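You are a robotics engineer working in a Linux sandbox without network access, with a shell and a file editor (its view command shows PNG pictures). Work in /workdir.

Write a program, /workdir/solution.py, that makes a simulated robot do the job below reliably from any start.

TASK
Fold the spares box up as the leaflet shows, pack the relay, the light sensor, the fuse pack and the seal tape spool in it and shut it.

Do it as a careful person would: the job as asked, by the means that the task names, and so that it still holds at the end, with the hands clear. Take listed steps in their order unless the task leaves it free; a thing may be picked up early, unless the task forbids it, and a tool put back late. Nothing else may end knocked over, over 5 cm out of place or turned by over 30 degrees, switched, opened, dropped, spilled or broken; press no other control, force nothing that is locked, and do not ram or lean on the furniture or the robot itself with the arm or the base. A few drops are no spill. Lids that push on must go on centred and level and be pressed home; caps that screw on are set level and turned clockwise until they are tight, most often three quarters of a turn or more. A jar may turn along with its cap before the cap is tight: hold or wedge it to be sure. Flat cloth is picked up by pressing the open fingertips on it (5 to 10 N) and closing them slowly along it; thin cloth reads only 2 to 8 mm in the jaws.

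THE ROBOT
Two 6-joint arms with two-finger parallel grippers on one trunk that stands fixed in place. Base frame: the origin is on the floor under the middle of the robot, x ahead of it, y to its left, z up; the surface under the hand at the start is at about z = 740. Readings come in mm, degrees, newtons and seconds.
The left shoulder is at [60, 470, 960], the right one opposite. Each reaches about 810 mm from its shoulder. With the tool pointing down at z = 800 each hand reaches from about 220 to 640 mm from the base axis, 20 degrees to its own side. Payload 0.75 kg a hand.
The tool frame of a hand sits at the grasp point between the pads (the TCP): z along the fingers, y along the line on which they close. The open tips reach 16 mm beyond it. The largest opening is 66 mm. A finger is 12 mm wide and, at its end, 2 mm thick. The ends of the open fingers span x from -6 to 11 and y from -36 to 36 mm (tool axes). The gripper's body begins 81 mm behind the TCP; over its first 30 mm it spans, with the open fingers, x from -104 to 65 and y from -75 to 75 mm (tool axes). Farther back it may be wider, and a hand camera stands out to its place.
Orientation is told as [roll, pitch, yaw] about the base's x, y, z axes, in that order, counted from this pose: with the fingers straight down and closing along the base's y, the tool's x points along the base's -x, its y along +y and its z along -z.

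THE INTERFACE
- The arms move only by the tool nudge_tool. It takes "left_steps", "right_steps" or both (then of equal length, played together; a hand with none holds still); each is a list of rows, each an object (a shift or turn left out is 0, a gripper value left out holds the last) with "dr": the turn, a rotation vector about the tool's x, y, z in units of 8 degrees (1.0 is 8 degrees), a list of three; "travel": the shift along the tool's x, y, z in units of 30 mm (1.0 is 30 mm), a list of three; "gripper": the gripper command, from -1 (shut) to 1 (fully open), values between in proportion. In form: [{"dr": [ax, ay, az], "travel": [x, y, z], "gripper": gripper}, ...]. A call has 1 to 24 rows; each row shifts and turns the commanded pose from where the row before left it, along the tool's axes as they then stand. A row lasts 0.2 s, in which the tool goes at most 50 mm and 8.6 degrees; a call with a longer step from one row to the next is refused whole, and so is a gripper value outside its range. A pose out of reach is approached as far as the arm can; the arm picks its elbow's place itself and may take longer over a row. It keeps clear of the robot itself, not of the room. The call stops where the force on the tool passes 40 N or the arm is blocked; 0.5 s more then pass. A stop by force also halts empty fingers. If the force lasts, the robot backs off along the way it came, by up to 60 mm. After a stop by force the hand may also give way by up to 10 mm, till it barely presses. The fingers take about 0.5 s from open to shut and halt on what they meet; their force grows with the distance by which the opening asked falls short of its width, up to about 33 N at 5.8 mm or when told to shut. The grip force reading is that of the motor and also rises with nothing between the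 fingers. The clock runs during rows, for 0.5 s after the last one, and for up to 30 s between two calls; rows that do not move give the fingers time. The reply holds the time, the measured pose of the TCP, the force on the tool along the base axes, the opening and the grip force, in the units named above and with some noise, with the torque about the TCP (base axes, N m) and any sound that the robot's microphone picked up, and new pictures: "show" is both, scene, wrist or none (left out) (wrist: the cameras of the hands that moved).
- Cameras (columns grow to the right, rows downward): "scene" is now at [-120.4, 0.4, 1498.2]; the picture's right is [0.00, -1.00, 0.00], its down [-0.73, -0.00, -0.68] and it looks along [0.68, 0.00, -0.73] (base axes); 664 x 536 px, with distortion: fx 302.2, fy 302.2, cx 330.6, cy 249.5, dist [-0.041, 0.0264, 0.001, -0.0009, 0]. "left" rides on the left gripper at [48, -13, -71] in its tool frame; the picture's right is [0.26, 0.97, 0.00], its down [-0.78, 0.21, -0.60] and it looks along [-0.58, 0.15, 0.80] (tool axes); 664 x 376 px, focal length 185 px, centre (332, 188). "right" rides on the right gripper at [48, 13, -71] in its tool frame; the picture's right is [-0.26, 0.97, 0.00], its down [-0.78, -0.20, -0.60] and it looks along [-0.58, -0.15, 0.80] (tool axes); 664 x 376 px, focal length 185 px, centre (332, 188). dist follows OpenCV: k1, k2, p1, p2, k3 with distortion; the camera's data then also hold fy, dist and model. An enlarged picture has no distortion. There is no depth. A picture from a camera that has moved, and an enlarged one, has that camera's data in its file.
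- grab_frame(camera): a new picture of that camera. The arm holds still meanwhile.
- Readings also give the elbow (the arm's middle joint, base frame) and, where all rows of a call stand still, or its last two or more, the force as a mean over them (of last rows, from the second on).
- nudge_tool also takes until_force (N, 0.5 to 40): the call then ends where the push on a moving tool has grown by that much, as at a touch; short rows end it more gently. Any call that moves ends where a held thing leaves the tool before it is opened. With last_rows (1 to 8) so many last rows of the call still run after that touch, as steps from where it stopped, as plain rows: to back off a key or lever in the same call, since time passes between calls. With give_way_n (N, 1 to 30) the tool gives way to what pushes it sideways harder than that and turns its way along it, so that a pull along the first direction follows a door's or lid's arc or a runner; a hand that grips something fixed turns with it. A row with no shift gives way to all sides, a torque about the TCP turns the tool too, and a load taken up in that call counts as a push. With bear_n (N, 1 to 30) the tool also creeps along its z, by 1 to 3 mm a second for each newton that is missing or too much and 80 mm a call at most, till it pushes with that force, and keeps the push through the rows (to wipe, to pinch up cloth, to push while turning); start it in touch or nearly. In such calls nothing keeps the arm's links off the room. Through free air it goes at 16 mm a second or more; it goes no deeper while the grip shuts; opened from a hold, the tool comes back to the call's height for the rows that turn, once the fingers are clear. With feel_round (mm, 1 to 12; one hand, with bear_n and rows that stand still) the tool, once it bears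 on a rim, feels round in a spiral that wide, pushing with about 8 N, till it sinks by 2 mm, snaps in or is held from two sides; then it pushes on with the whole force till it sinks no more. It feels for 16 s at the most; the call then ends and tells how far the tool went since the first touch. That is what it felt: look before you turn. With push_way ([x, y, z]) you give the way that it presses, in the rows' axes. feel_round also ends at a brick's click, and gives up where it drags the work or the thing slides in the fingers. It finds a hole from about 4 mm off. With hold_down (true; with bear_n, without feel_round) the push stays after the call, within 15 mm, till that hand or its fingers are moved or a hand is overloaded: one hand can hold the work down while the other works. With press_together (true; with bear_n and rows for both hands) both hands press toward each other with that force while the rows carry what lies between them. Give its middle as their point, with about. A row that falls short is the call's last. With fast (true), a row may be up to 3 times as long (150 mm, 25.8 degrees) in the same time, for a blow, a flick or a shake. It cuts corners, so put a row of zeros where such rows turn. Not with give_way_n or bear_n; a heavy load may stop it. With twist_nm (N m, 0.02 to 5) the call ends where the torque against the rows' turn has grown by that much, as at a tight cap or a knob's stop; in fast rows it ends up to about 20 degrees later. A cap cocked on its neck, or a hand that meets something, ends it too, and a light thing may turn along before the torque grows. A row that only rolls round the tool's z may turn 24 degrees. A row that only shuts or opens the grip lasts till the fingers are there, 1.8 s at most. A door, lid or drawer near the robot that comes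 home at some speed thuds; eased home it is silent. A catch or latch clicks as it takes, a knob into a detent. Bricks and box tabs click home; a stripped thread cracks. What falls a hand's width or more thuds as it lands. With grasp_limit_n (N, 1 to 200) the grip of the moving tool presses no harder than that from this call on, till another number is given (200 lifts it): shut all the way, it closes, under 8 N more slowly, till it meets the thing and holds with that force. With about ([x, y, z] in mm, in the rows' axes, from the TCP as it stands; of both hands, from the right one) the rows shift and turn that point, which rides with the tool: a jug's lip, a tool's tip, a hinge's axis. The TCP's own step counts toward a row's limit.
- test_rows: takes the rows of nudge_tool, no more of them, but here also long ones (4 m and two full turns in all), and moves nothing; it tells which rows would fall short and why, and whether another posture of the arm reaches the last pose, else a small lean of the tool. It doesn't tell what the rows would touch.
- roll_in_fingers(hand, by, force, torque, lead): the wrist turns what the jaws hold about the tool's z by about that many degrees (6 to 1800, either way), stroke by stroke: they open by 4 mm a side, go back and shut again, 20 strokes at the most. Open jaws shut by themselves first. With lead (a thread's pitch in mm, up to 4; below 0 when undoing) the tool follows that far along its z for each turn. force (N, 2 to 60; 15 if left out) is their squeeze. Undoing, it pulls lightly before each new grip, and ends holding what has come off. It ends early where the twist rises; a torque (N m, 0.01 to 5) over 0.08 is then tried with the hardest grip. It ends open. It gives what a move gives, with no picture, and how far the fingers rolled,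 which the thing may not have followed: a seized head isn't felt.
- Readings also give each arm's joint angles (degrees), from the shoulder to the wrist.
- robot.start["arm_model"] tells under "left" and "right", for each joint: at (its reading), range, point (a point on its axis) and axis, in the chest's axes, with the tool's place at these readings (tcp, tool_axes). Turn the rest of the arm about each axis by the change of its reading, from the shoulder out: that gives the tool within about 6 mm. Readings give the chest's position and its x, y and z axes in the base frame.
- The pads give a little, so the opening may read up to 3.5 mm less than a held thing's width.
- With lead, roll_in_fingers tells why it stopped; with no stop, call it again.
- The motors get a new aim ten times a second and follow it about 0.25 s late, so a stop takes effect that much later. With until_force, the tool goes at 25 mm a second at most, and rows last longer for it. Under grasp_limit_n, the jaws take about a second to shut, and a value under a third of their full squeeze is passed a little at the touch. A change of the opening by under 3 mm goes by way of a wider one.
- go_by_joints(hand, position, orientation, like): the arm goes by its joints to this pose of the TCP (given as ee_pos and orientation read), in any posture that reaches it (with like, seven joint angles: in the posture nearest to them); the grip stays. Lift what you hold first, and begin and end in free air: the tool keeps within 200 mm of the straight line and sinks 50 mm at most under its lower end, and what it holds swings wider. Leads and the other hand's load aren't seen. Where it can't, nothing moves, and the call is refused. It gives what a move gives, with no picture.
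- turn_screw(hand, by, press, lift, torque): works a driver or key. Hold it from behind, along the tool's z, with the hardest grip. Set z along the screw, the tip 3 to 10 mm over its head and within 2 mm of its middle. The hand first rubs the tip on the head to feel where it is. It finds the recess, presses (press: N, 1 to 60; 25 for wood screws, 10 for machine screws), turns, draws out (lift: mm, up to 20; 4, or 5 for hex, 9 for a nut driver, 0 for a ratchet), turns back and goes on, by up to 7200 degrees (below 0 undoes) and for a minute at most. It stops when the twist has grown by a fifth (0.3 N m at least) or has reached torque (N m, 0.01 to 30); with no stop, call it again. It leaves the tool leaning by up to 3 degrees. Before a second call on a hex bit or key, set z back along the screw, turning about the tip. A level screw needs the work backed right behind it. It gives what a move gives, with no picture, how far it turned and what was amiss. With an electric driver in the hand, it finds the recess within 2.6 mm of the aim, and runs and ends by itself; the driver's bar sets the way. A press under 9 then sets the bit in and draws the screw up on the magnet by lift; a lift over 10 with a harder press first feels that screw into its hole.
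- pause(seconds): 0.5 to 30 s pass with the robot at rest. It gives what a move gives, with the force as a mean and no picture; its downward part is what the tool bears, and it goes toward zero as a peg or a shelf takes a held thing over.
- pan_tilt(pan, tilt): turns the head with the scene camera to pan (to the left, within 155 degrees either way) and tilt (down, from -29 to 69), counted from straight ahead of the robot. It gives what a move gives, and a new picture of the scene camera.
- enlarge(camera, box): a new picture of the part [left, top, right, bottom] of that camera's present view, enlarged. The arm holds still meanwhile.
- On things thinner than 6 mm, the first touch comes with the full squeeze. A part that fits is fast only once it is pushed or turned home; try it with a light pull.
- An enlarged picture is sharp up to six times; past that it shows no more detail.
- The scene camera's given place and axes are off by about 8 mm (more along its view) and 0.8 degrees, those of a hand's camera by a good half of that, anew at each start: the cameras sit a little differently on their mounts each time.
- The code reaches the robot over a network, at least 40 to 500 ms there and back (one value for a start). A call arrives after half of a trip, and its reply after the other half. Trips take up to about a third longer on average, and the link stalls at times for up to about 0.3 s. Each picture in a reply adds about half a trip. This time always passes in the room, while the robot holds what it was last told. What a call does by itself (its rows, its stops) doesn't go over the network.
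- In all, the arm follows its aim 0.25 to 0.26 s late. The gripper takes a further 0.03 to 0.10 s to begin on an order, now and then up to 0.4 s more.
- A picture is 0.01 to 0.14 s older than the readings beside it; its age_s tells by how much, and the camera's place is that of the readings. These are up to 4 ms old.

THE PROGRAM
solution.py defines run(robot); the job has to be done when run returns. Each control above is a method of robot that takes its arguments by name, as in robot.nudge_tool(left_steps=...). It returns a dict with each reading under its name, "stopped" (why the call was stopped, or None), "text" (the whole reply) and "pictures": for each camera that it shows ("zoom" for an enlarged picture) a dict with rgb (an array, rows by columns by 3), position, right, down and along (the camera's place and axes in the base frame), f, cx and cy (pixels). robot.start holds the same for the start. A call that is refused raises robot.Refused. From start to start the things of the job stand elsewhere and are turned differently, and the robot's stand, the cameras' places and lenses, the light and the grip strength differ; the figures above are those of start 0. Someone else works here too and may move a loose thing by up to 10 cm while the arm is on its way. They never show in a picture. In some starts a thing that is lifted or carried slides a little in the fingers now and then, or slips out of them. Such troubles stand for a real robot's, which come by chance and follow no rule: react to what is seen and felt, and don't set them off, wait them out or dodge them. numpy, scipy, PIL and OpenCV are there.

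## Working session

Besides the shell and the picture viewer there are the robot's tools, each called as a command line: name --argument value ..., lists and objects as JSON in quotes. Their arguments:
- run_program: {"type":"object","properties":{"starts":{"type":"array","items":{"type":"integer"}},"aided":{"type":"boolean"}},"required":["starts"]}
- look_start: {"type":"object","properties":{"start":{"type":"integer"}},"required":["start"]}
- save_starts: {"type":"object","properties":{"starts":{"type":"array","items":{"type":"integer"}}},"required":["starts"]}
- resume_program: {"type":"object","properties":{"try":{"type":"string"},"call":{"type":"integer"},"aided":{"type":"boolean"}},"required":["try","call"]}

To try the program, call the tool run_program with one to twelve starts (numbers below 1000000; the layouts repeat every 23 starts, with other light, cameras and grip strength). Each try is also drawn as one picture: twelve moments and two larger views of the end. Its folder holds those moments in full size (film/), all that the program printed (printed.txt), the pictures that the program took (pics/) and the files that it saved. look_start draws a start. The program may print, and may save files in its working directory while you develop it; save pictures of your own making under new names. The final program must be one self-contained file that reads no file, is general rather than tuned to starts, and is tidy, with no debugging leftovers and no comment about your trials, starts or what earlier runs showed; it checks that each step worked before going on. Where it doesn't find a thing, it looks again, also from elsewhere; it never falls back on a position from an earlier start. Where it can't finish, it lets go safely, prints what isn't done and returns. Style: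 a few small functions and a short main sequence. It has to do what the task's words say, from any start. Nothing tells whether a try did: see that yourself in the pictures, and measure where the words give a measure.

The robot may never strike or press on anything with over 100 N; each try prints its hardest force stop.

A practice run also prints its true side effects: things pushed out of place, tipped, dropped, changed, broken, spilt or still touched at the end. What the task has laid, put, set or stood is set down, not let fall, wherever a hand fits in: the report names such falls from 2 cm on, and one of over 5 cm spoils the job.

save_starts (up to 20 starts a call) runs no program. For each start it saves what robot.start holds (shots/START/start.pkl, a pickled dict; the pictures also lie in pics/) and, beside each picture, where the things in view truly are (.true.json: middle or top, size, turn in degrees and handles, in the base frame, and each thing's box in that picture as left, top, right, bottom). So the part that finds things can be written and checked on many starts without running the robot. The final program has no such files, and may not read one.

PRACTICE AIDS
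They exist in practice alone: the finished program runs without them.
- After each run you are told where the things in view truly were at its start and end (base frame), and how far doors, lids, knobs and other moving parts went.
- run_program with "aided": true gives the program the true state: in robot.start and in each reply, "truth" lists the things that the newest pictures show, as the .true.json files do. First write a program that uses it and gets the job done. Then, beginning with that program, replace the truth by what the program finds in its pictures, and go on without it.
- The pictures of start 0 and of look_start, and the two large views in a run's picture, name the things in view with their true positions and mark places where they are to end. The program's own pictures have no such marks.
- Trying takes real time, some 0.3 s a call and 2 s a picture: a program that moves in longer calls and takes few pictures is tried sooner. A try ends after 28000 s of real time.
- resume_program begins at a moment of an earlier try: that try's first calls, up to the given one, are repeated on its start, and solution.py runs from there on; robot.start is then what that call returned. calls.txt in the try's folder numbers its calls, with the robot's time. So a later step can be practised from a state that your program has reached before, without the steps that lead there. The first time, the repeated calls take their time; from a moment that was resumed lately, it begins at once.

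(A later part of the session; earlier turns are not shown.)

```bash
cd /workdir && cat src/c.py
```

```text
class Job(Hands):
    """The hands, together with what the cameras have shown."""

    def __init__(self, robot):
        super().__init__(robot)
        self.wide = View(robot.start["pictures"]["scene"])
        self.camera = self.box = self.table_edge = self.table_side = None
        self.station = None   # x and y at which the box is worked on, and how far it may lie from there

    @property
    def front(self):
        """The arm on the side of the front wall."""
        return self.arms[int(self.box.place[2] > 0)]

    @property
    def back(self):
        return self.other(self.front)

    def inward(self, arm):
        """The sign of v in which an arm reaches across the box."""
        return 1 if arm is self.front else -1

    def clearance(self, pose):
        """How far a hand keeps from the robot's base, the cabinet left of the table and the leaflet."""
        x, y, z = (pose.tip + Arm.HULL @ pose.axes.T).T
        foot, middle = max(615, self.table_edge + 385), self.table_side - 460
        leaflet = np.maximum(foot + (z - TABLE) / 5 - x, abs(y - middle) - 215)
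        return np.min([np.maximum(x - 195, z - 830), self.table_side + 35 - y, leaflet])

    def room(self, arm, *poses):
        """Degrees left in the joints along a path, or half millimetres round the hand; 10 is ample."""
        return min(arm.plan(poses)[0], min(map(self.clearance, poses)) / 2, 10)

    def turn_head(self, pan):
        """Begin afresh from another standpoint of the scene camera."""
        self.call("pan_tilt", pan=pan, tilt=47)
        self.wide, self.camera, self.box = View(self.reply["pictures"]["scene"]), None, None

    def scene(self, points):
        """An enlarged view of the scene camera that takes in some points."""
        pixels = self.wide.pixels(np.array(points, float))
        size = np.tile(self.wide.card.shape[::-1], 2)
        box = np.clip(np.r_[pixels.min(0), pixels.max(0)], 0, size - 1)
        return View(self.robot.enlarge(camera="scene", box=[int(b) for b in box])["pictures"]["zoom"], self.camera)

    def overview(self):
        return self.scene([(x, y, TABLE) for x in (170, 780) for y in (-520, 520)])

    def close_up(self):
        ends = [matrix @ PANELS[name][1].mean(0) + shift for name, (matrix, shift) in self.box.panels().items()]
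        return self.scene([end + vec(x, y, 0) for end in ends for x in (-85, 85) for y in (-85, 85)])

    def wrist(self, arm):
        """A view of a hand's camera, with the joint readings and the camera's place on the tool."""
        self.call("pause", seconds=.5)
        view, q = View(self.robot.grab_frame(camera=arm.name)["pictures"][arm.name]), arm.read(self.reply)
        tip, axes = arm.chain(q)[2:]
        mount = axes.T @ (view.position - tip), axes.T @ view.axes
        view.position, view.axes = arm.camera(q, mount)
        return view, q, mount

    def search(self):
        """Find the box anywhere on the table."""
        view = self.overview()
        guesses = ([Box((430, 0, way + d)) for way in (-90, 90) for d in (-30, 0, 30)] if self.box is None else
                   [Box(self.box.place + (0, y, 0), self.box.angles) for y in (-90, 0, 90)])
        self.box = max((view.fit_place(box, 40) for box in guesses), key=view.match)
        return view

    def look(self, *folds):
        """Measure the box and some of its folds; returns how far it lies from where it was thought."""
        before = self.box
        for _ in range(3):
            view, guess = self.close_up(), self.box
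            self.box = view.fit_box(guess, [[names] if isinstance(names, str) else names for names in folds])
            if view.agreement(self.box) < .85:
                self.search()
            elif self.box.distance(guess) < 30:
                return self.box.distance(before)
        raise Trouble("the box is not where it can be made out")

    def approach(self, arm, path, height=70):
        """Hover over the first pose of path(), and follow the box if it has moved meanwhile."""
        for _ in range(3):
            self.hover(arm, *path(), height=height)
            if self.look() < 10:
                return
        raise Trouble("the box does not lie still")


def attempt(job, what, act, done, tries=5, placed=True):
    """Do a step, with the box at its station, till a look shows that it is done."""
    for _ in range(tries):
        if placed and job.station:
            slide(job)
        try:
            act()
            job.park()
        except Trouble as why:
            print(f"{what}: {why}")
            job.recover()
        try:
            if done():
                return
            print(f"{what}: not yet")
        except Trouble as why:
            print(f"{what}: {why}")
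    raise Unfinished(what)


# ---------------------------------------------------------------- calibration

# Bearing, tilt and roll of the hand, and how far it stands back from and above the blank's middle.
SURVEY = ((50, 10, 0, 90, 190), (10, 25, 0, 90, 150), (95, 25, 0, 100, 130), (60, 25, -90, 20, 140),
          (100, 40, -60, 90, 110), (50, 25, 70, 60, 150), (20, 35, 110, 60, 110), (50, 40, 150, 110, 110),
          (60, 30, 0, 130, 90))


def survey_poses(job, arm):
    """The poses of SURVEY that an arm can take with ease, drawn towards its shoulder where need be."""
    for towards, tilt, roll, back, height in SURVEY:
        axes = leaning(tilt, -arm.side * towards) @ turn(UP, -arm.side * roll)
        sight = axes @ vec(-.15, arm.side * .1, 1)
        tip = job.box.point(0, 50, height) - turn(UP, bearing(sight)) @ U * back
        for share in np.arange(0, .5, .03):
            pose = Pose(tip + (arm.shoulder - tip) * (share, share, 0), axes, ZERO, 66)
            room, q = arm.plan([pose])
            if room > 8 and 30 < q[2] < 160 and q[4] > 0 and job.clearance(pose) > 10:
                yield pose
                break


def survey(job, arm):
    """Views of the flat blank from many postures of one arm."""
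    for pose in survey_poses(job, arm):
        try:
            job.travel(arm, pose)
        except Refusal:
            arm.restart(job.reply)
        else:
            yield (arm, *job.wrist(arm))
    job.park()


def fit_arms(job, shots):
    """Fit the arms' errors (15 values each) and the blank's shift and turn to the views of the blank."""
    seen = []
    for arm, view, q, mount in shots:
        view.position, view.axes = arm.camera(q, mount)
        view.aim(job.box)
        fit = view.fit_blank(job.box)
        if fit:
            seen.append((arm, q, mount, fit[0], np.linalg.cholesky(np.linalg.inv(.3 * (fit[1] + np.eye(6)))).T))
    if min(sum(shot[0] is arm for shot in seen) for arm in job.arms) < 4:
        raise Trouble("the hands' cameras do not make out the blank")
    spread = np.tile(vec(1, 1, 1, 3, 2, 3, 4, 4, 4, .4, .4, .4, 2, 2, 2), 2)

    def with_blank(x, position, axes):
        turned, origin = turn(UP, x[32]), job.box.origin
        return origin + vec(x[30], x[31], 0) + turned @ (position - origin), turned @ axes

    def misses(x):
        found = [x[:30] / spread]
        for arm, q, mount, camera, weights in seen:
            position, axes = with_blank(x, *camera)
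            model_position, model_axes = arm.camera(q, mount, x[:15] if arm.side > 0 else x[15:30])
            found.append(weights @ np.r_[axes.T @ (model_position - position),
                                         np.radians(turn_vector(axes.T @ model_axes)) * 300])
        return np.concatenate(found)

    x = least_squares(misses, np.zeros(33), loss="soft_l1").x
    job.arms[0].errors, job.arms[1].errors = x[:15], x[15:30]
    job.camera = with_blank(x, *job.camera)
    job.box = Box(job.box.place + x[30:])


def calibrate(job):
    """Use the flat blank as a target to bring the scene camera and both arms into one frame."""
    calibrated, pans = False, cycle((8, -8))

    def act():
        nonlocal calibrated
        job.park()
        if job.box is not None:
            job.turn_head(next(pans))
        job.table_edge, job.table_side = job.search().table_edges()
        job.look()
        fit = job.close_up().fit_blank(job.box)
        if fit is None:
            raise Trouble("the scene camera does not make out the blank")
        job.camera = fit[0]
        shots = [shot for arm in job.arms for shot in survey(job, arm)]
        if job.look() > 3:
            raise Trouble("the blank has been moved")
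        for _ in range(2):
            fit_arms(job, shots)
        job.table_edge, job.table_side = job.overview().table_edges()
        calibrated = True

    attempt(job, "finding the blank", act, lambda: calibrated)


# ---------------------------------------------------------------- holding and sliding the box

def holding_pose(job, arm, u, v, tilt, swing, w=3, force=0):
    return job.box.pose((u, v, w), slant(tilt, (90 + swing) * job.inward(arm)), push=DOWN * force)


def holding_swing(job, arm, spot):
    """The room left in the joints by the best swing of a holding hand, and that swing."""
    def room(swing):
        pose = holding_pose(job, arm, *spot, swing)
        return min(arm.plan([raised(pose, 70), pose])[0], 8)

    swing = max((0, -20, 20, -40, 40), key=room)
    return room(swing), swing


def hold(job, arm, *spot, force=26):
    """Press the box down on the table with the shut fingertips at u, v and some tilt."""
    pose = partial(holding_pose, job, arm, *spot, holding_swing(job, arm, spot)[1])
    job.approach(arm, lambda: [pose()])
    job.go(arm, pose(w=12), step=20)
    job.go(arm, pose(w=4), pose(force=.6 * force), step=5)
    job.press(arm, force)
    if job.look() > 12:
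        raise Trouble("the box has moved under the hand")


def side_grip(job, arm, sign, v, tilt, box=None, w=26, gap=0, force=0):
    """The pose in which the jaws straddle a standing side."""
    z = slant(tilt, 90 * job.inward(arm))
    return (box or job.box).pose((86.6 * sign, v, w), z, push=DOWN * force, gap=gap, edge=5)


def rim_grip(job, tilt=50, box=None, w=31, gap=0, force=0, back=0):
    """The pose in which the jaws straddle the front wall from the robot's side, clear of the lid's way."""
    z = slant(tilt, 180)
    return (box or job.box).pose(vec(48, -68.2, w) - z * back, z, push=DOWN * force, gap=gap, edge=5)


def take_wall(job, arm, grip, gap=44):
    """Lower the open jaws over a wall and shut them on it."""
    job.approach(arm, lambda: [grip(gap=gap)], height=60)
    job.go(arm, grip(gap=gap))
    if job.grip(arm, 0) < .5:
        raise Trouble("the jaws have missed the wall")


def wall_grips(job):
    """The ways to take hold of a standing wall: arm, grip and its height."""
    if job.box.angles["inner wall"] > 80:
        return [(job.front, partial(rim_grip, job, tilt), 31) for tilt in (35, 42, 50)]
    signs = [sign for end, sign in ENDS if job.box.angles[end + " side"] > 70]
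    if not signs:
        raise Trouble("no wall stands")
    return [(arm, partial(side_grip, job, arm, sign, -25 * job.inward(arm), tilt), 26)
            for tilt, arm, sign in product((25, 38), job.arms, signs)]


def slide(job):
    """Take the box by a standing wall and slide it to its station, square to the robot."""
    x, y, leeway = job.station

    def goal():
        return Box((x, y, 90 * np.sign(job.box.place[2])), job.box.angles)

    def room(choice):
        arm, grip, _ = choice
        return min(arm.plan([raised(grip(), 60), grip(), grip(box=goal())])[0], 10)

    def act():
        arm, grip, w = max(wall_grips(job), key=room)
        take_wall(job, arm, grip)
        #D if RESUME: note(job, 'held', arm, True)
        job.go(arm, grip(w=w + 3), grip(box=goal(), w=w + 3), grip(box=goal(), w=w - 1))
        job.box = goal()
        #D if RESUME: note(job, 'there', arm, True)
        job.grip(arm, 44)
        #D if RESUME: note(job, 'open', arm, True)
        job.lift(arm, 70)
        #D if RESUME: note(job, 'up', arm, True)

    def done():
        job.look()
        return job.box.distance(goal()) < 1.3 * leeway

    if job.box.distance(goal()) > leeway:
        attempt(job, "sliding the box", act, done, placed=False)


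# ---------------------------------------------------------------- creasing flat panels

ENDS = ("near", 1), ("far", -1)

# A panel, the arm that folds it, a point on its hinge, the way to its edge and its width; the way
# the fingers lean along the hinge, by how much, and outwards; the angle to which it is overbent,
# and for how many seconds; and u, v and tilt of the other hand's hold.
Crease = namedtuple("Crease", "panel arm hinge out width along lean splay top wait spot")


def edge_pose(job, fold, angle, lift=0, squeeze=0, away=0, w=0, inset=0, deep=0):
    """The pose in which the inner face of the outer finger meets a panel's edge at some angle."""
    axes, tipped = np.stack([fold.out, fold.along, UP], 1), turn(V, -angle)
    point = (vec(away, 0, 1.5 + w) + tipped @ vec(fold.width - inset, 0, -1.5)
             + deep * vec(-np.sin(np.radians(fold.splay)), 0, -1))
    return job.box.pose(fold.hinge + axes @ point, axes @ turn(V, fold.splay) @ slant(fold.lean, 90), -fold.along,
                        axes @ tipped @ vec(-squeeze, 0, lift), 66, fold.out)


def feel_table(job, fold):
    """Touch the table beside a panel's edge; returns the crease at the height that was felt."""
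    arm, edge = fold.arm, partial(edge_pose, job, fold)
    job.go(arm, edge(0, away=6, w=10), step=20)
    job.go(arm, edge(0, away=5, w=2), edge(0, -2, away=5), step=3)
    return fold._replace(hinge=fold.hinge + UP * np.clip(job.tip(arm)[2] - arm.goal.tip[2], -2, 4))


def pry(job, fold):
    """Dig a fingertip in under a flat panel's cut edge and lift it, so that it stays off the table."""
    arm, edge = fold.arm, partial(edge_pose, job, fold)
    for squeeze, dig in (11, 7), (13, 10), (16, 12):
        job.work(arm, edge(0, -dig, away=4), edge(0, -dig, 3), edge(0, -dig, squeeze), step=2, rest=1)
        #D note(job, f'w{fold.hinge[2]:.1f}', arm)
        job.work(arm, edge(3, 1, squeeze), step=2)
        job.work(arm, *[edge(20 * k, 5 * k, squeeze) for k in (.4, .7, 1)], step=3, rest=2)
        top = 20 + np.clip(np.degrees((arm.goal.tip - job.tip(arm))[2] / fold.width), 0, 5)
        job.work(arm, edge(top, 5, squeeze), rest=3)
        slip = (arm.goal.tip - job.tip(arm)) @ job.box.axes @ fold.out
        #D note(job, 'up', arm)
        job.work(arm, edge(top, 2.5, 2), edge(top, away=8), edge(0, away=5, w=1.5), step=5)
        if slip < 15:
            return
    raise Trouble("the edge does not lift")


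def crease(job, fold):
    """Get under a panel and overbend it, so that it springs back to about upright."""
    arm = fold.arm
    hold(job, job.other(arm), *fold.spot)
    job.hover(arm, edge_pose(job, fold, 0, away=5), edge_pose(job, fold, fold.top))
    fold = feel_table(job, fold)
    if job.box.angles[fold.panel] < 15:
        pry(job, fold)
    edge = partial(edge_pose, job, fold)
    job.work(arm, edge(0, -2, away=4), edge(0, -2, 5, away=-1), edge(12, 3, 7, deep=3), edge(24, 5, 7, deep=4),
< truncated lines 347-514 >
...ly[front.name + '_finger_force']), front)
    job.go(arm, top(54, 2), top(52, 18), step=5, rest=3)
    job.press(arm, 35)
    job.call("pause", seconds=1.5)
    #D note(job, 'top', arm)
    job.go(front, front.goal._replace(gap=66), rest=5, grasp_limit_n=200)
    #D note(job, 'open', arm)
    job.lift(front, 60)
    job.go(arm, top(54), top(80), clear, step=20)


def roll_front(job):
    """Raise the front wall, roll it over the ears and press its tabs into their slots."""
    arm = job.front

    def act():
        hold(job, job.back, 0, 36, 43)
        roll, w = (roll_from_flat, 12) if job.box.angles["inner wall"] < 25 else (roll_from_half, 18)
        roll(job)
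        #D note(job, 'over', arm); note(job, 'H', job.back); inject(job, 0)
        job.press(job.back, 18)
        job.work(arm, astride_front(job, -25, -62, w + 2, 3, 33), step=5)
        job.work(arm, astride_front(job, -25, -68.2, w, 4, 0), step=5, rest=3)
        #D note(job, 'pinch%.0f' % job.gap(arm), arm)
        latch(job)

    def done():
        job.look(("front wall", "wall top", "inner wall"), "front wall")
        return job.clicks > 0 and job.box.angles["front wall"] > 75

    job.clicks = 0
    attempt(job, "locking the front wall", act, done, tries=7)
    for name in "front wall", "wall top", "inner wall", "near front ear", "far front ear":
        job.box.angles[name] = 90.


# ---------------------------------------------------------------- packing

def locate(job, spare):
    """Where a spare lies; the hands' cameras look for it if the scene camera does not see it."""
    place = job.overview().find(spare)
    for arm in job.arms:
        for x, y in (330, 330), (520, 330), (420, 120):
            if place is None:
                job.travel(arm, Pose(vec(x, y * arm.side, TABLE + 170), leaning(0, -30 * arm.side), ZERO, 66))
                place = job.wrist(arm)[0].find(spare)
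                job.park()
    if place is None:
        raise Trouble("it is not to be seen")
    return place


def slot(job, spare):
    """u and v of a spare's place in the box."""
    return spare.slot[0] * job.front.side, spare.slot[1]


def carrying_path(job, arm, spare, place, tilt, towards, skew):
    """The poses from a spare on the table to its place in the box, low but for crossing the wall."""
    axes = turn(turn(UP, towards) @ U, skew) @ leaning(tilt, towards)
    pick = Pose(vec(*place[:2], TABLE + 8) - axes @ U * 5, axes)
    (u, v), way = slot(job, spare), job.inward(arm)

    def over(v, w):
        return job.box.pose((u, v, w), slant(tilt, 90 * way), -V * way, edge=5)

    if job.box.spot(place)[1] * way > -140:
        return [pick, raised(pick, 68), over(v, 76), over(v, 10)]
    return [pick, raised(pick, 32), over(-135 * way, 40), over(-125 * way, 76), over(v, 76), over(v, 10)]


def choose_grasp(job, spare, place):
    """The room that the handiest grasp leaves, its arm, and its tilt, bearing and skew."""
    def room(grasp):
        path = carrying_path(job, arm, spare, place, *grasp)
        return job.room(arm, raised(path[0], 70), *path)

    def merit(grasp):
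        tilt, towards, skew = grasp
        turning = max(0, abs(wrap(towards + 90 * arm.side)) - 90)
        return room(grasp) - abs(skew) / 2 - abs(tilt - 20) / 10 - turning / 30

    arm = job.arms[int(place[1] < job.box.place[1])]
    bearings = np.arange(0, 120, 30) * -arm.side if spare.width == 50 else (place[2], place[2] + 180)
    best = max(product((20, 10, 25, 0), bearings, (0, -8, 8, -16, 16)), key=merit)
    return room(best), arm, *best


def way_clear(job, spare, place, room):
    """The shift that brings a spare away from the tray's walls, or to where a hand has room for it."""
    spot, half = job.box.spot(place), vec(86.6, 68.2, 0)
    outside = spot - np.clip(spot, -half, half)
    if not outside.any():
        return job.box.axes @ (np.clip(spot, np.minimum(45 - half, 0), np.maximum(half - 45, 0)) - spot)
    if norm(outside) < 60 or choose_grasp(job, spare, place)[0] >= room:
        return job.box.axes @ outside * max(0, 60 / norm(outside) - 1)
    way = vec(450, 300 * np.sign(place[1]), 0) - vec(*place[:2], 0)
    return way * 70 / norm(way)


def drag(job, place, way):
    """Press the shut fingertips on a spare and draw it along."""
    def path(tilt):
        axes = leaning(tilt, bearing(-way))
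        top = Pose(vec(*place[:2], TABLE + 20) - axes @ U * 8, axes, DOWN * 6)
        end = top._replace(tip=top.tip + way, push=top.push + way * 2 / norm(way))
        return [raised(top, 70), raised(top, 12), top, end, raised(end, 70)]

    arm, tilt = max(product(job.arms, (15, 25, 5, 35, 45)), key=lambda pair: job.room(pair[0], *path(pair[1])))
    job.travel(arm, *path(tilt))
    job.go(arm, *path(tilt)[1:], step=8)
    job.park()


def hover_over(job, spare, place):
    """Bring a hand over a spare and look again from close by; returns the arm and the path into the box."""
    confirmed = False
    for _ in range(4):
        _, arm, tilt, towards, skew = choose_grasp(job, spare, place)
        path = carrying_path(job, arm, spare, place, tilt, towards, skew)
        job.hover(arm, path[0]._replace(gap=66), *path, height=70)
        if confirmed:
            return arm, path
        before, place = place, job.wrist(arm)[0].find(spare, near=place)
        if place is None:
            job.park()
            place = locate(job, spare)
            confirmed = norm(place[:2] - before[:2]) < 12
            continue
        askew = 0 if spare.width == 50 else wrap(2 * (place[2] - towards)) / 2
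        path = carrying_path(job, arm, spare, place, tilt, towards + askew, skew)
        if norm(place[:2] - before[:2]) < 12 and abs(askew) < 20 and arm.plan(path)[0] > 0:
            return arm, path
    raise Trouble("no grasp of it is found")


def take(job, spare, place):
    """Grip a spare; returns the arm and the path into the box."""
    gap = min(66, spare.width + 18) if norm(job.box.spot(place)) < 110 else 66
    arm, path = hover_over(job, spare, place)
    job.go(arm, raised(path[0], 60)._replace(gap=gap), path[0]._replace(gap=gap))
    if job.grip(arm, 0) < 15:
        raise Trouble("the jaws have missed it")
    return arm, path


def misplacement(job, spare):
    """How far a spare lies from its place, and how far it juts out of the room that wings and flap leave."""
    place = job.scene([job.box.point(u, v) for u in (-150, 120) for v in (-130, 130)]).find(spare)
    if place is None:
        return np.inf, np.inf
    middle = job.box.spot(place)
    u, v, _ = (middle + spare.shape @ turn(UP, place[2]).T @ job.box.axes).T
    return norm(middle[:2] - slot(job, spare)), np.max([abs(u) - 75, -48 - v, v - 72])


def pack(job, spare):
    """Pick up a spare and set it down in its place in the box; each try widens the allowances."""
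    tries, laid = 0, False

    def act():
        nonlocal laid
        place, laid = locate(job, spare), False
        way = way_clear(job, spare, place, room=3 * tries)
        if norm(way) > 20:
            drag(job, place, way)
            place = locate(job, spare)
        arm, path = take(job, spare, place)
        arm.loaded = True
        job.go(arm, *path[1:-1], step=15)
        job.go(arm, path[-1], step=8, rest=2)
        job.grip(arm, min(66, job.gap(arm) + 8))
        arm.loaded, laid = False, True
        job.lift(arm, 80)

    def done():
        nonlocal tries
        tries += 1
        job.look()
        distance, jut = misplacement(job, spare)
        return (laid or tries > 2) and max(distance - 18, jut) < 3 * (tries - 1)

    attempt(job, "packing the " + spare.name, act, done)


def pack_spares(job):
    job.station = *job.station[:2], 25
    for spare in SPARES:
        pack(job, spare)


def check_spares(job):
    """Pack anew any spare that has got into the lid's way."""
    slide(job)
    for spare in SPARES:
        if misplacement(job, spare)[1] > 3:
            pack(job, spare)


# ---------------------------------------------------------------- the lid

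def on_lid(point, wall, lid=0):
    """Where a point of the flat lid gets to when the back wall and the lid are turned up."""
    hinge, height = vec(0, 71.6, 1.5), V * 48
    return hinge + turn(U, wall) @ (height + turn(U, lid) @ (point - hinge - height))


def take_rim(job):
    take_wall(job, job.front, partial(rim_grip, job))
    job.go(job.front, rim_grip(job, force=10))


def start_lid(job):
    """Lift the lid by a wing, so that it stays a little off the table."""
    arm = job.back

    def wing(angle, gap=0):
        z = turn(U, .9 * angle) @ turn(V, -10) @ slant(35, -90)
        return job.box.pose(on_lid(vec(78, 195, 22), angle), z, V, gap=gap, edge=5)

    def act():
        take_rim(job)
        job.hover(arm, wing(0, 44), wing(55), height=60)
        job.go(arm, wing(0, 44))
        job.grip(arm, 0)
        job.go(arm, wing(15), wing(30), wing(45), wing(55), step=10, rest=5)
        job.go(arm, wing(40), wing(30), step=10)
        for hand in arm, job.front:
            job.grip(hand, 44)
            job.lift(hand)

    def done():
        job.look("back wall")
        return job.box.angles["back wall"] > 9

    attempt(job, "raising the back wall", act, done)


def lid_push(box, wall, lid, radius=100, force=0):
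    """The pose of the finger behind the lid when the back wall and the lid are turned up."""
    return box.pose(on_lid(vec(0, 119.6 + radius, -1.5), wall, lid), slant(40, -90),
                    push=turn(U, wall + lid) @ UP * force)


def swing_lid(job):
    """Push the lid up and most of the way over while the other hand keeps the box in place."""
    arm, front = job.back, job.front
    take_rim(job)
    push = partial(lid_push, job.box)
    job.hover(arm, push(7, 0, 195), push(20, 0, 118), push(90, 0), push(90, 90))
    job.go(arm, push(7, 0, 195), push(7, 0, 118), push(20, 0, 118))
    job.go(arm, push(40, 0, 120, 1), push(60, 0, 118, 1), push(80, 0, 110, 1), push(90, 0, force=2))
    job.go(arm, push(90, 15, force=3), *[push(90, lid, force=2) for lid in (30, 45, 57)], step=8)
    #D note(job, 'over', arm, True)
    job.grip(front, 22)
    clear = rim_grip(job, gap=22, back=50)
    job.go(front, clear, clear._replace(tip=clear.tip + job.box.axes @ vec(0, -70, 10)), step=10)
    job.box.angles.update({"back wall": 90., "lid": 55.})


def tuck_flap(job):
    """With one finger against the front wall, push the flap in over it with the other as the lid sinks."""
    arm, front, push = job.back, job.front, partial(lid_push, job.box)

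    def tuck(v, w):
        return job.box.pose((0, v, w), slant(62, 90), U, gap=42, finger=DOWN, edge=5)

    job.travel(front, tuck(-150, 90), tuck(-115, 45), tuck(-69, 45), tuck(-69, 25))
    job.look("lid")
    job.move({arm: [push(90, 70, force=2)], front: [tuck(-115, 45)]}, step=8)
    #D note(job, 'ready', arm, True)
    job.go(front, tuck(-85, 45), tuck(-69, 45), step=5)
    #D note(job, 'in', front, True)
    job.move({arm: [push(88, 81, force=4)], front: [tuck(-69, 25)]}, step=4, rest=2)
    #D note(job, 'down', arm, True); note(job, 'F', front)
    if job.tip(arm)[2] > push(90, 75).tip[2]:
        raise Trouble("the lid does not go down")
    job.move({arm: [push(88, 85, force=4)], front: [tuck(-100, 27)]}, step=5)
    #D note(job, 'out', arm, True)
    job.go(arm, push(90, 90, force=4), push(90, 90, force=8), step=5, rest=10)
    #D note(job, 'shut', arm, True)
    job.go(front, tuck(-140, 100), step=20)
    job.lift(arm, 90)


def look_at_lid(job):
    """Measure the lid, which may be shut or have sprung back; returns whether it is shut."""
    job.call("pause", seconds=12)
    view = job.scene([job.box.point(u, v, w) for u in (-170, 150) for v in (-170, 260) for w in (0, 130)])
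    job.box = view.fit_lid(job.box)
    job.look("flap")
    angles = job.box.angles
    return angles["back wall"] + angles["lid"] > 170 and angles["flap"] > 55


def press_shut(job):
    """Press the lid's front edge and the top of the front wall down flat."""
    def top(w, force=0):
        return job.box.pose((0, -65, w), DOWN, -V, DOWN * force, edge=5)

    job.approach(job.front, lambda: [top(62), top(52)], height=40)
    job.go(job.front, top(62), top(54, 2), top(52, 18), step=6, rest=10)
    #D note(job, 'home', job.front, True)
    job.lift(job.front)


def shut(job):
    """Swing the lid over, tuck its wings and flap in and press it home."""
    def act():
        swing_lid(job)
        tuck_flap(job)

    attempt(job, "shutting the lid", act, partial(look_at_lid, job))
    attempt(job, "pressing the lid home", partial(press_shut, job), partial(look_at_lid, job), placed=False)


# ---------------------------------------------------------------- the job

def folding_y(job):
    """A y for the box at which its front strip, and if possible its lid, are clear of the spares."""
    view, way = job.overview(), job.front.side
    places = [view.find(spare) for spare in SPARES]
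    ys = [place[1] * way for place in places if place is not None and abs(place[0] - 405) < 150]
    least, most = [y + 322 for y in ys if y < 0], [y - 232 for y in ys if y > 0]
    return way * np.clip(min([max([15] + least)] + most), -20, 50)


def fold_tray(job):
    """Stand up the sides, turn in the four ears and lock the front wall over the front two."""
    y = folding_y(job)
    ways = zip(*(side_creases(job, *end) for end in ENDS))
    near_first = handiest(job, (fold for pair in ways for fold in pair)).panel == "near side"
    first, second = ENDS if near_first else ENDS[::-1]
    fold_side(job, *first)
    job.station = 405 if near_first else max(430, job.table_edge + 155), y, 15
    fold_side(job, *second)
    job.station = 405, y, 15
    for way in 1, -1:
        for end, sign in ENDS:
            fold_ear(job, end, sign, way)
    start_front(job)
    roll_front(job)


def fold_lid(job):
    """Crease the wings and the flap while the table still backs the lid."""
    y = 150 * job.front.side
    for end, sign in ENDS:
        job.station = max(415, job.table_edge + 143) if end == "near" else 415, y, 20
        fold_lid_panel(job, Crease(end + " wing", job.back, vec(82 * sign, 205, 0), out=U * sign, width=40, along=-V,
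                                   lean=38, splay=12, top=160, wait=8, spot=(0, 150, 42)), least=87)
    fold_lid_panel(job, Crease("flap", job.back, vec(35, 252.7, 0), out=V, width=39, along=-U,
                               lean=22, splay=12, top=135, wait=2, spot=(-25, 150, 45)), least=68)
    job.station = 425, 10 if job.front.side > 0 else min(-10, job.table_side - 400), 30


def run(robot):
    job = Job(robot)
    try:
        calibrate(job)
        fold_tray(job)
        pack_spares(job)
        fold_lid(job)
        check_spares(job)
        start_lid(job)
        shut(job)
        print("The box is folded, packed and shut.")
    except (Unfinished, Trouble) as why:
        print(f"Not done: {why}, and the steps after it.")
```

```bash
cd /workdir && ls runs/091* && for s in 65 78; do echo == $s; grep -n -B14 -A3 "stopped in row" runs/091*/*$s*/log.txt | cut -c1-220; done
```

```text
runs/091_start49:
calls.txt
film
film.png
log.txt
looks.pkl
pics
printed.txt
solution.py
states.pkl

runs/091_start56:
calls.txt
film
film.png
log.txt
looks.pkl
pics
printed.txt
solution.py
states.pkl

runs/091_start57:
calls.txt
film
film.png
log.txt
looks.pkl
pics
printed.txt
solution.py
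states.pkl

runs/091_start64:
calls.txt
film
film.png
log.txt
looks.pkl
pics
printed.txt
solution.py
states.pkl

runs/091_start65:
calls.txt
film
film.png
log.txt
looks.pkl
pics
printed.txt
solution.py
states.pkl

runs/091_start78:
calls.txt
film
film.png
log.txt
looks.pkl
pics
printed.txt
solution.py
states.pkl

runs/091_start81:
calls.txt
film
film.png
log.txt
looks.pkl
pics
printed.txt
solution.py
states.pkl

runs/091_start83:
calls.txt
film
film.png
log.txt
looks.pkl
pics
printed.txt
solution.py
states.pkl

runs/091_start87:
calls.txt
film
film.png
log.txt
looks.pkl
pics
printed.txt
solution.py
states.pkl

runs/091_start88:
calls.txt
film
film.png
log.txt
looks.pkl
pics
printed.txt
solution.py
states.pkl
== 65
== 78grep: runs/091*/*65*/log.txt: No such file or directory
grep: runs/091*/*78*/log.txt: No such file or directory
```

```bash
cd /workdir && sed -n 345,520p src/c.py; for s in 65 78; do echo == $s; grep -n -B8 -A3 "stopped in row" runs/091_start$s/log.txt | cut -c1-220; done
```

```text
    edge = partial(edge_pose, job, fold)
    job.work(arm, edge(0, -2, away=4), edge(0, -2, 5, away=-1), edge(12, 3, 7, deep=3), edge(24, 5, 7, deep=4),
             edge(36, 5, 4, deep=6), step=4)
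    angles = [a for a in (75, 95, 115, 130, 142, 152) if a < fold.top] + [fold.top] * 2
    job.trace(arm, [edge(55, 4, 2, deep=10)] + [edge(a, 4 + max(0, a - 120) / 9, inset=10) for a in angles], 6, 15)
    job.call("pause", seconds=fold.wait)
    job.work(arm, *[edge(fold.top - d, lift, inset=10) for d, lift in ((15, 4), (40, 2), (60, 0))],
             edge(fold.top / 2 - 5, away=8))
    job.lift(arm, 70)
    job.lift(job.other(arm))


def room_for(job, fold):
    """Degrees of joint travel, or half millimetres of room on the table, that a crease leaves."""
    start = edge_pose(job, fold, 0, away=5)
    rail = [(start.tip + start.axes @ vec(0, y, -112))[0] for y in (-75, 75)]
    edge = job.box.point(*fold.hinge + fold.out * fold.width)[0]
    return min(fold.arm.plan([raised(start, 80), start, edge_pose(job, fold, fold.top)])[0],
               holding_swing(job, job.other(fold.arm), fold.spot)[0],
               (min(rail) - 215) / 2, (625 - max(rail)) / 2, (edge - job.table_edge) / 2)


def side_creases(job, end, sign):
    """The ways to crease a side, the preferred ones first."""
    for (u, v, spot), arm in product(((0, 10, -35), (30, 30, -35), (30, 10, -55), (30, 55, -10)),
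                                     (job.front, job.back)):
        way = job.inward(arm)
        for lean in (30, 42)[::sign]:
            yield Crease(end + " side", arm, vec(86.6 * sign, spot * way, 0), out=U * sign, width=48, along=V * way,
                         lean=lean, splay=9, top=160, wait=8, spot=(u, v * way, 42))


def handiest(job, creases):
    return max(creases, key=lambda fold: min(room_for(job, fold), 8))


def fold_side(job, end, sign):
    """Stand up the near or the far side."""
    def done():
        job.look(end + " side", end + " front ear", end + " back ear")
        return job.box.angles[end + " side"] > 80

    attempt(job, f"folding the {end} side", lambda: crease(job, handiest(job, side_creases(job, end, sign))), done)


def fold_lid_panel(job, fold, least):
    def done():
        job.look(fold.panel)
        return job.box.angles[fold.panel] > least

    attempt(job, "folding the " + fold.panel, partial(crease, job, fold), done)


# ---------------------------------------------------------------- ears and front wall

def fold_ear(job, end, sign, way):
    """Turn in the ear of the near or far side at the front (way 1) or the back (way -1)."""
    arm, name = (job.front, end + " front ear") if way > 0 else (job.back, end + " back ear")
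    mirror = vec(sign, way, 1)

    def pad(angle, force=0, radius=42, away=0):
        hand = turn(UP, -np.clip(angle, 0, 90))
        ear = turn(UP, -angle)
        point = vec(86.6, -68.2, 15) + ear @ vec(1.5 + 6 * abs((hand.T @ ear)[1, 0]) + away, -radius, 0)
        z = turn(V, np.interp(angle, (0, 90, 140), (8, 0, -20))) @ slant(27, 90)
        return job.box.pose(mirror * point, mirror * z, mirror * (hand @ -V), mirror * (ear @ -U * force), 50,
                            mirror * (hand @ U), edge=5)

    def act():
        hold(job, job.other(arm), -32 * sign, *((35, 38) if way > 0 else (-15, 32)), force=20)
        start = pad(-40, radius=38, away=8)
        job.hover(arm, start, pad(45), pad(90), pad(162), height=60)
        job.go(arm, start, step=15)
        job.work(arm, pad(-10, 1), pad(20, 2), pad(50, 2))
        job.trace(arm, [pad(a, 2.5) for a in (80, 105, 130, 150, 162, 162)], 10, 7)
        job.call("pause", seconds=4)
        job.work(arm, pad(140, 1), pad(115), pad(95), pad(90, away=10))
        job.lift(arm, 70)
        job.lift(job.other(arm))

    def done():
        job.look(name, end + " side")
        return job.box.angles[name] > 78

    attempt(job, "turning in the " + name, act, done)


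def under_front(job, angle, lift=0, radius=84, w=0, gap=0, u=0):
    """The pose of the finger under the strip that makes the front wall, raised by some angle."""
    tipped, tilt = turn(U, -angle), np.interp(angle, (0, 90), (35, 25))
    point = vec(u, -71.6, 1.5 + w) + tipped @ vec(0, -radius, -4)
    return job.box.pose(point, slant(tilt, 90), U, tipped @ UP * lift, gap, V)


def over_front(job, angle, gap, force):
    """The pose of the finger that rolls the inner wall over the top of the standing front wall."""
    tipped, tilt = turn(U, -angle), np.interp(angle, (30, 90, 120), (25, 5, 0))
    point = (vec(0, -71.6, 49.5) + turn(U, -min(angle * .8, 90)) @ UP * 6.8
             + tipped @ vec(0, -1.5 - 2 * max(0, tipped[2, 2]), 32))
    return job.box.pose(point, slant(tilt, 90), U, tipped @ V * force, gap, V, edge=5)


def start_front(job):
    """Lift the box by a side, get a finger under the front strip and bend it up a little."""
    arm, holder = job.front, job.back
    side, under = partial(side_grip, job, holder, 1, -20, 25), partial(under_front, job, u=55)

    def act():
        take_wall(job, holder, side)
        job.hover(arm, under(0, radius=125, w=12), under(45), height=60)
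        job.go(arm, under(0, radius=125, w=12), step=15)
        job.go(holder, side(w=62), step=8)
        job.go(arm, under(0, radius=86, w=12), step=8)
        job.move({arm: [under(18, 1)], holder: [side(force=6)]}, step=5)
        job.move({arm: [under(32, 3), under(45, 3)], holder: [side(force=8)] * 2}, step=6, rest=4)
        job.move({arm: [under(30), under(15), under(0, radius=92, w=8)], holder: [side(force=2)] * 3}, step=10)
        job.go(arm, under(0, radius=125, w=8))
        job.grip(holder, 40)
        job.lift(holder, 70)
        job.lift(arm)

    def done():
        job.look("front wall")
        return job.box.angles["front wall"] > 9

    attempt(job, "raising the front wall", act, done)


def behind_front(job, v, w, tilt, gap):
    """The pose in which the outer finger meets the outside of a half rolled front wall."""
    return job.box.pose((0, v, w), slant(tilt, 90), U, gap=gap, finger=-V)


def roll_from_flat(job):
    """Raise the front strip and turn its end over and down into the tray."""
    arm, under, over = job.front, partial(under_front, job), partial(over_front, job)
    job.hover(arm, under(0, radius=125, w=8), under(85), over(135, 33, 0), height=60)
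    job.go(arm, under(0, radius=125, w=8), under(0, radius=92, w=8))
    job.work(arm, under(15, 1), under(30, 2), under(45, 2), step=10)
    job.work(arm, under(65, 2, gap=50), step=6)
    job.trace(arm, [under(85, 2, gap=50), over(25, 50, 3), over(50, 50, 4), over(70, 50, 5), over(90, 50, 6)], 8, 15)
    job.trace(arm, [over(105, 46, 7), over(120, 39, 7), over(135, 33, 5)], 8, 10)


def roll_from_half(job):
    """Do the same with a strip that has been rolled before and has sprung back."""
    arm, behind, over = job.front, partial(behind_front, job), partial(over_front, job)
    job.hover(arm, behind(-165, 28, 42, 66), over(135, 33, 0), height=60)
    job.go(arm, behind(-165, 28, 42, 66))
    job.work(arm, behind(-100, 32, 42, 66), behind(-74, 38, 38, 47), behind(-73, 38, 20, 39), step=7)
    job.trace(arm, [over(105, 39, 6), over(120, 39, 7), over(135, 33, 5)], 8, 10)


def astride_front(job, u, v, w, force=0, gap=0):
    """The pose in which the jaws straddle the rolled front wall from above."""
    return job.box.pose((u, v, w), DOWN, U, DOWN * force, gap)


def latch(job):
    """Ease one hand's pinch on the rolled wall and press the wall's top home with the other."""
    arm, front, clear = job.back, job.front, raised(job.back.goal, 70)

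    def ridge(towards, w, force=0):
        return job.box.pose((58, -66, w), slant(40, towards), turn(UP, towards) @ -V, DOWN * force, edge=5)

    top = max((partial(ridge, towards) for towards in (180, 195, 210, 225)),
              key=lambda top: min(arm.plan([clear, top(75), top(52)])[0], 12))
    job.go(arm, raised(arm.goal, 0), clear, top(75), top(60), step=15)
    job.go(front, front.goal, rest=5, grasp_limit_n=6)
    #D note(job, 'loose%.1f/%.0f' % (job.gap(front), job.reply[front.name + '_finger_force']), front)
    job.go(arm, top(54, 2), top(52, 18), step=5, rest=3)
    job.press(arm, 35)
    job.call("pause", seconds=1.5)
    #D note(job, 'top', arm)
    job.go(front, front.goal._replace(gap=66), rest=5, grasp_limit_n=200)
    #D note(job, 'open', arm)
== 65
2-58 folding near side: |w0.3 e2,1,0 F15,-4,14 |up e-3,-2,0 F15,-3,-1 ns:22 nbe:-43 nfe:-40 ns:95
3-94 folding far side:
4-94 sliding box: |w0.3 e-1,-2,0 F-10,-4,9 ns:90 |up e0,-2,-2 F-15,-1,-1 fs:21 ffe:-29
5-138 turning in near front ear: nfe:98
6-161 turning in far front ear: ffe:96
7-183 turning in near back ear: ffe:92 nbe:98
8-207 turning in far back ear: nfe:93
9-229 raising front wall: moved5 fw:17
10:249 locking front wall: |over e-3,-1,2 F0,1,4 fbe:94 ffe:90 fs:89 fw:87 iw:46 nfe:90 wt:89 |H e0,1,-1 F6,6,27 |pinch8 e3,-1,-1 F1,0,-1 fw:90 iw:110 wt:71 |loose8.7/8 e2,-2,-1 F0,-1,-1 heard: click, click [locking the 
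11-282 packing relay: take[ 17.4 -342.5]g26 d2j-14
12-297 packing light sensor: take[-142.7 -361.7]g29 d3j-10
13-312 packing fuse pack: take[104.8 367.9]g32 d5j-11
== 78
2-58 folding near side: |w0.6 e1,-1,0 F12,0,9 |up e-4,-4,5 F14,-2,1 ns:27 nbe:-40 nfe:-40 ns:94
3-94 folding far side:
4-94 sliding box: |w1.3 e0,-2,0 F-9,-2,9 ns:90 |up e1,-1,-2 F-16,-2,-2 fs:19 ffe:-31
5-137 turning in near front ear: nfe:97
6-160 turning in far front ear: ffe:98
7-182 turning in near back ear: ffe:93 nbe:98
8-207 turning in far back ear: nfe:93
9-230 raising front wall: moved4 fw:17
10:250 locking front wall: |over e-2,-2,0 F-1,3,3 fbe:96 ffe:89 fs:89 fw:87 iw:51 nfe:90 wt:87 |H e-1,0,-1 F4,4,24 |pinch24 e9,3,-7 F-1,5,0 iw:108 wt:49 |loose23.2/7 e2,-4,-6 F-2,2,0 iw:112 wt:46 [locking the front wall:
11-313 packing relay: take[ 46.6 -284. ]g26 [moved 80] ERR[-2. 1. -0.2] moved80 d83j71 [packing the relay: not yet]
12-328 sliding box: ERR[-2. 1. -0.2] drag[ -4.1 -94.7]by[ -0. -33.5] take[ -4.1 -115.9]g26 d7j-6
13-357 packing light sensor: take[-261.1 -321.8]g29 d0j-13
```

```bash
cd /workdir && for s in 65 78; do echo == $s; grep "^10:" runs/091_start$s/log.txt | cut -c200-900; grep -n -i -B6 -A2 "stop" runs/091_start$s/calls.txt | cut -c1-220 | head -30; done
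```

```text
== 65
== 78
```

```bash
cd /workdir && for s in 65 78; do echo == $s; grep "^10:" runs/091_start$s/log.txt | tail -c 700; sed -n 262,282p runs/091_start$s/calls.txt | cut -c1-200; cat runs/091_start$s/printed.txt | head; done
```

```text
== 65
262 467.2 s nudge_tool
263 468.3 s nudge_tool
264 469.3 s nudge_tool
265 470.4 s nudge_tool
266 472.0 s nudge_tool
267 473.0 s nudge_tool
268 474.4 s nudge_tool
269 475.8 s nudge_tool
270 478.4 s nudge_tool
271 480.6 s nudge_tool
272 485.0 s nudge_tool
273 486.9 s nudge_tool
274 489.3 s nudge_tool
275 491.2 s nudge_tool
276 492.6 s nudge_tool
277 494.5 s nudge_tool
278 495.9 s nudge_tool
279 497.3 s nudge_tool
280 498.8 s go_by_joints
281 500.5 s go_by_joints
282 500.7 s enlarge
275 locking the front wall: stopped in row 4 (right hand): the force on the tool passed its limit at 40 N
515 The box is folded, packed and shut.
515 calls 958 s
== 78
262 541.3 s nudge_tool
263 543.0 s nudge_tool
264 544.8 s nudge_tool
265 546.1 s nudge_tool
266 547.4 s nudge_tool
267 548.7 s nudge_tool
268 550.0 s nudge_tool
269 551.3 s nudge_tool
270 552.4 s nudge_tool
271 553.9 s nudge_tool
272 556.0 s nudge_tool
273 557.9 s nudge_tool
274 562.7 s nudge_tool
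275 564.8 s nudge_tool
276 567.4 s nudge_tool
277 569.2 s nudge_tool
278 570.9 s nudge_tool
279 573.2 s nudge_tool
280 575.1 s nudge_tool
281 576.6 s nudge_tool
282 578.6 s go_by_joints
277 locking the front wall: stopped in row 4 (right hand): the force on the tool passed its limit at 41 N
284 locking the front wall: not yet
327 moved 80
328 packing the relay: not yet
578 The box is folded, packed and shut.
578 calls 1229 s
```

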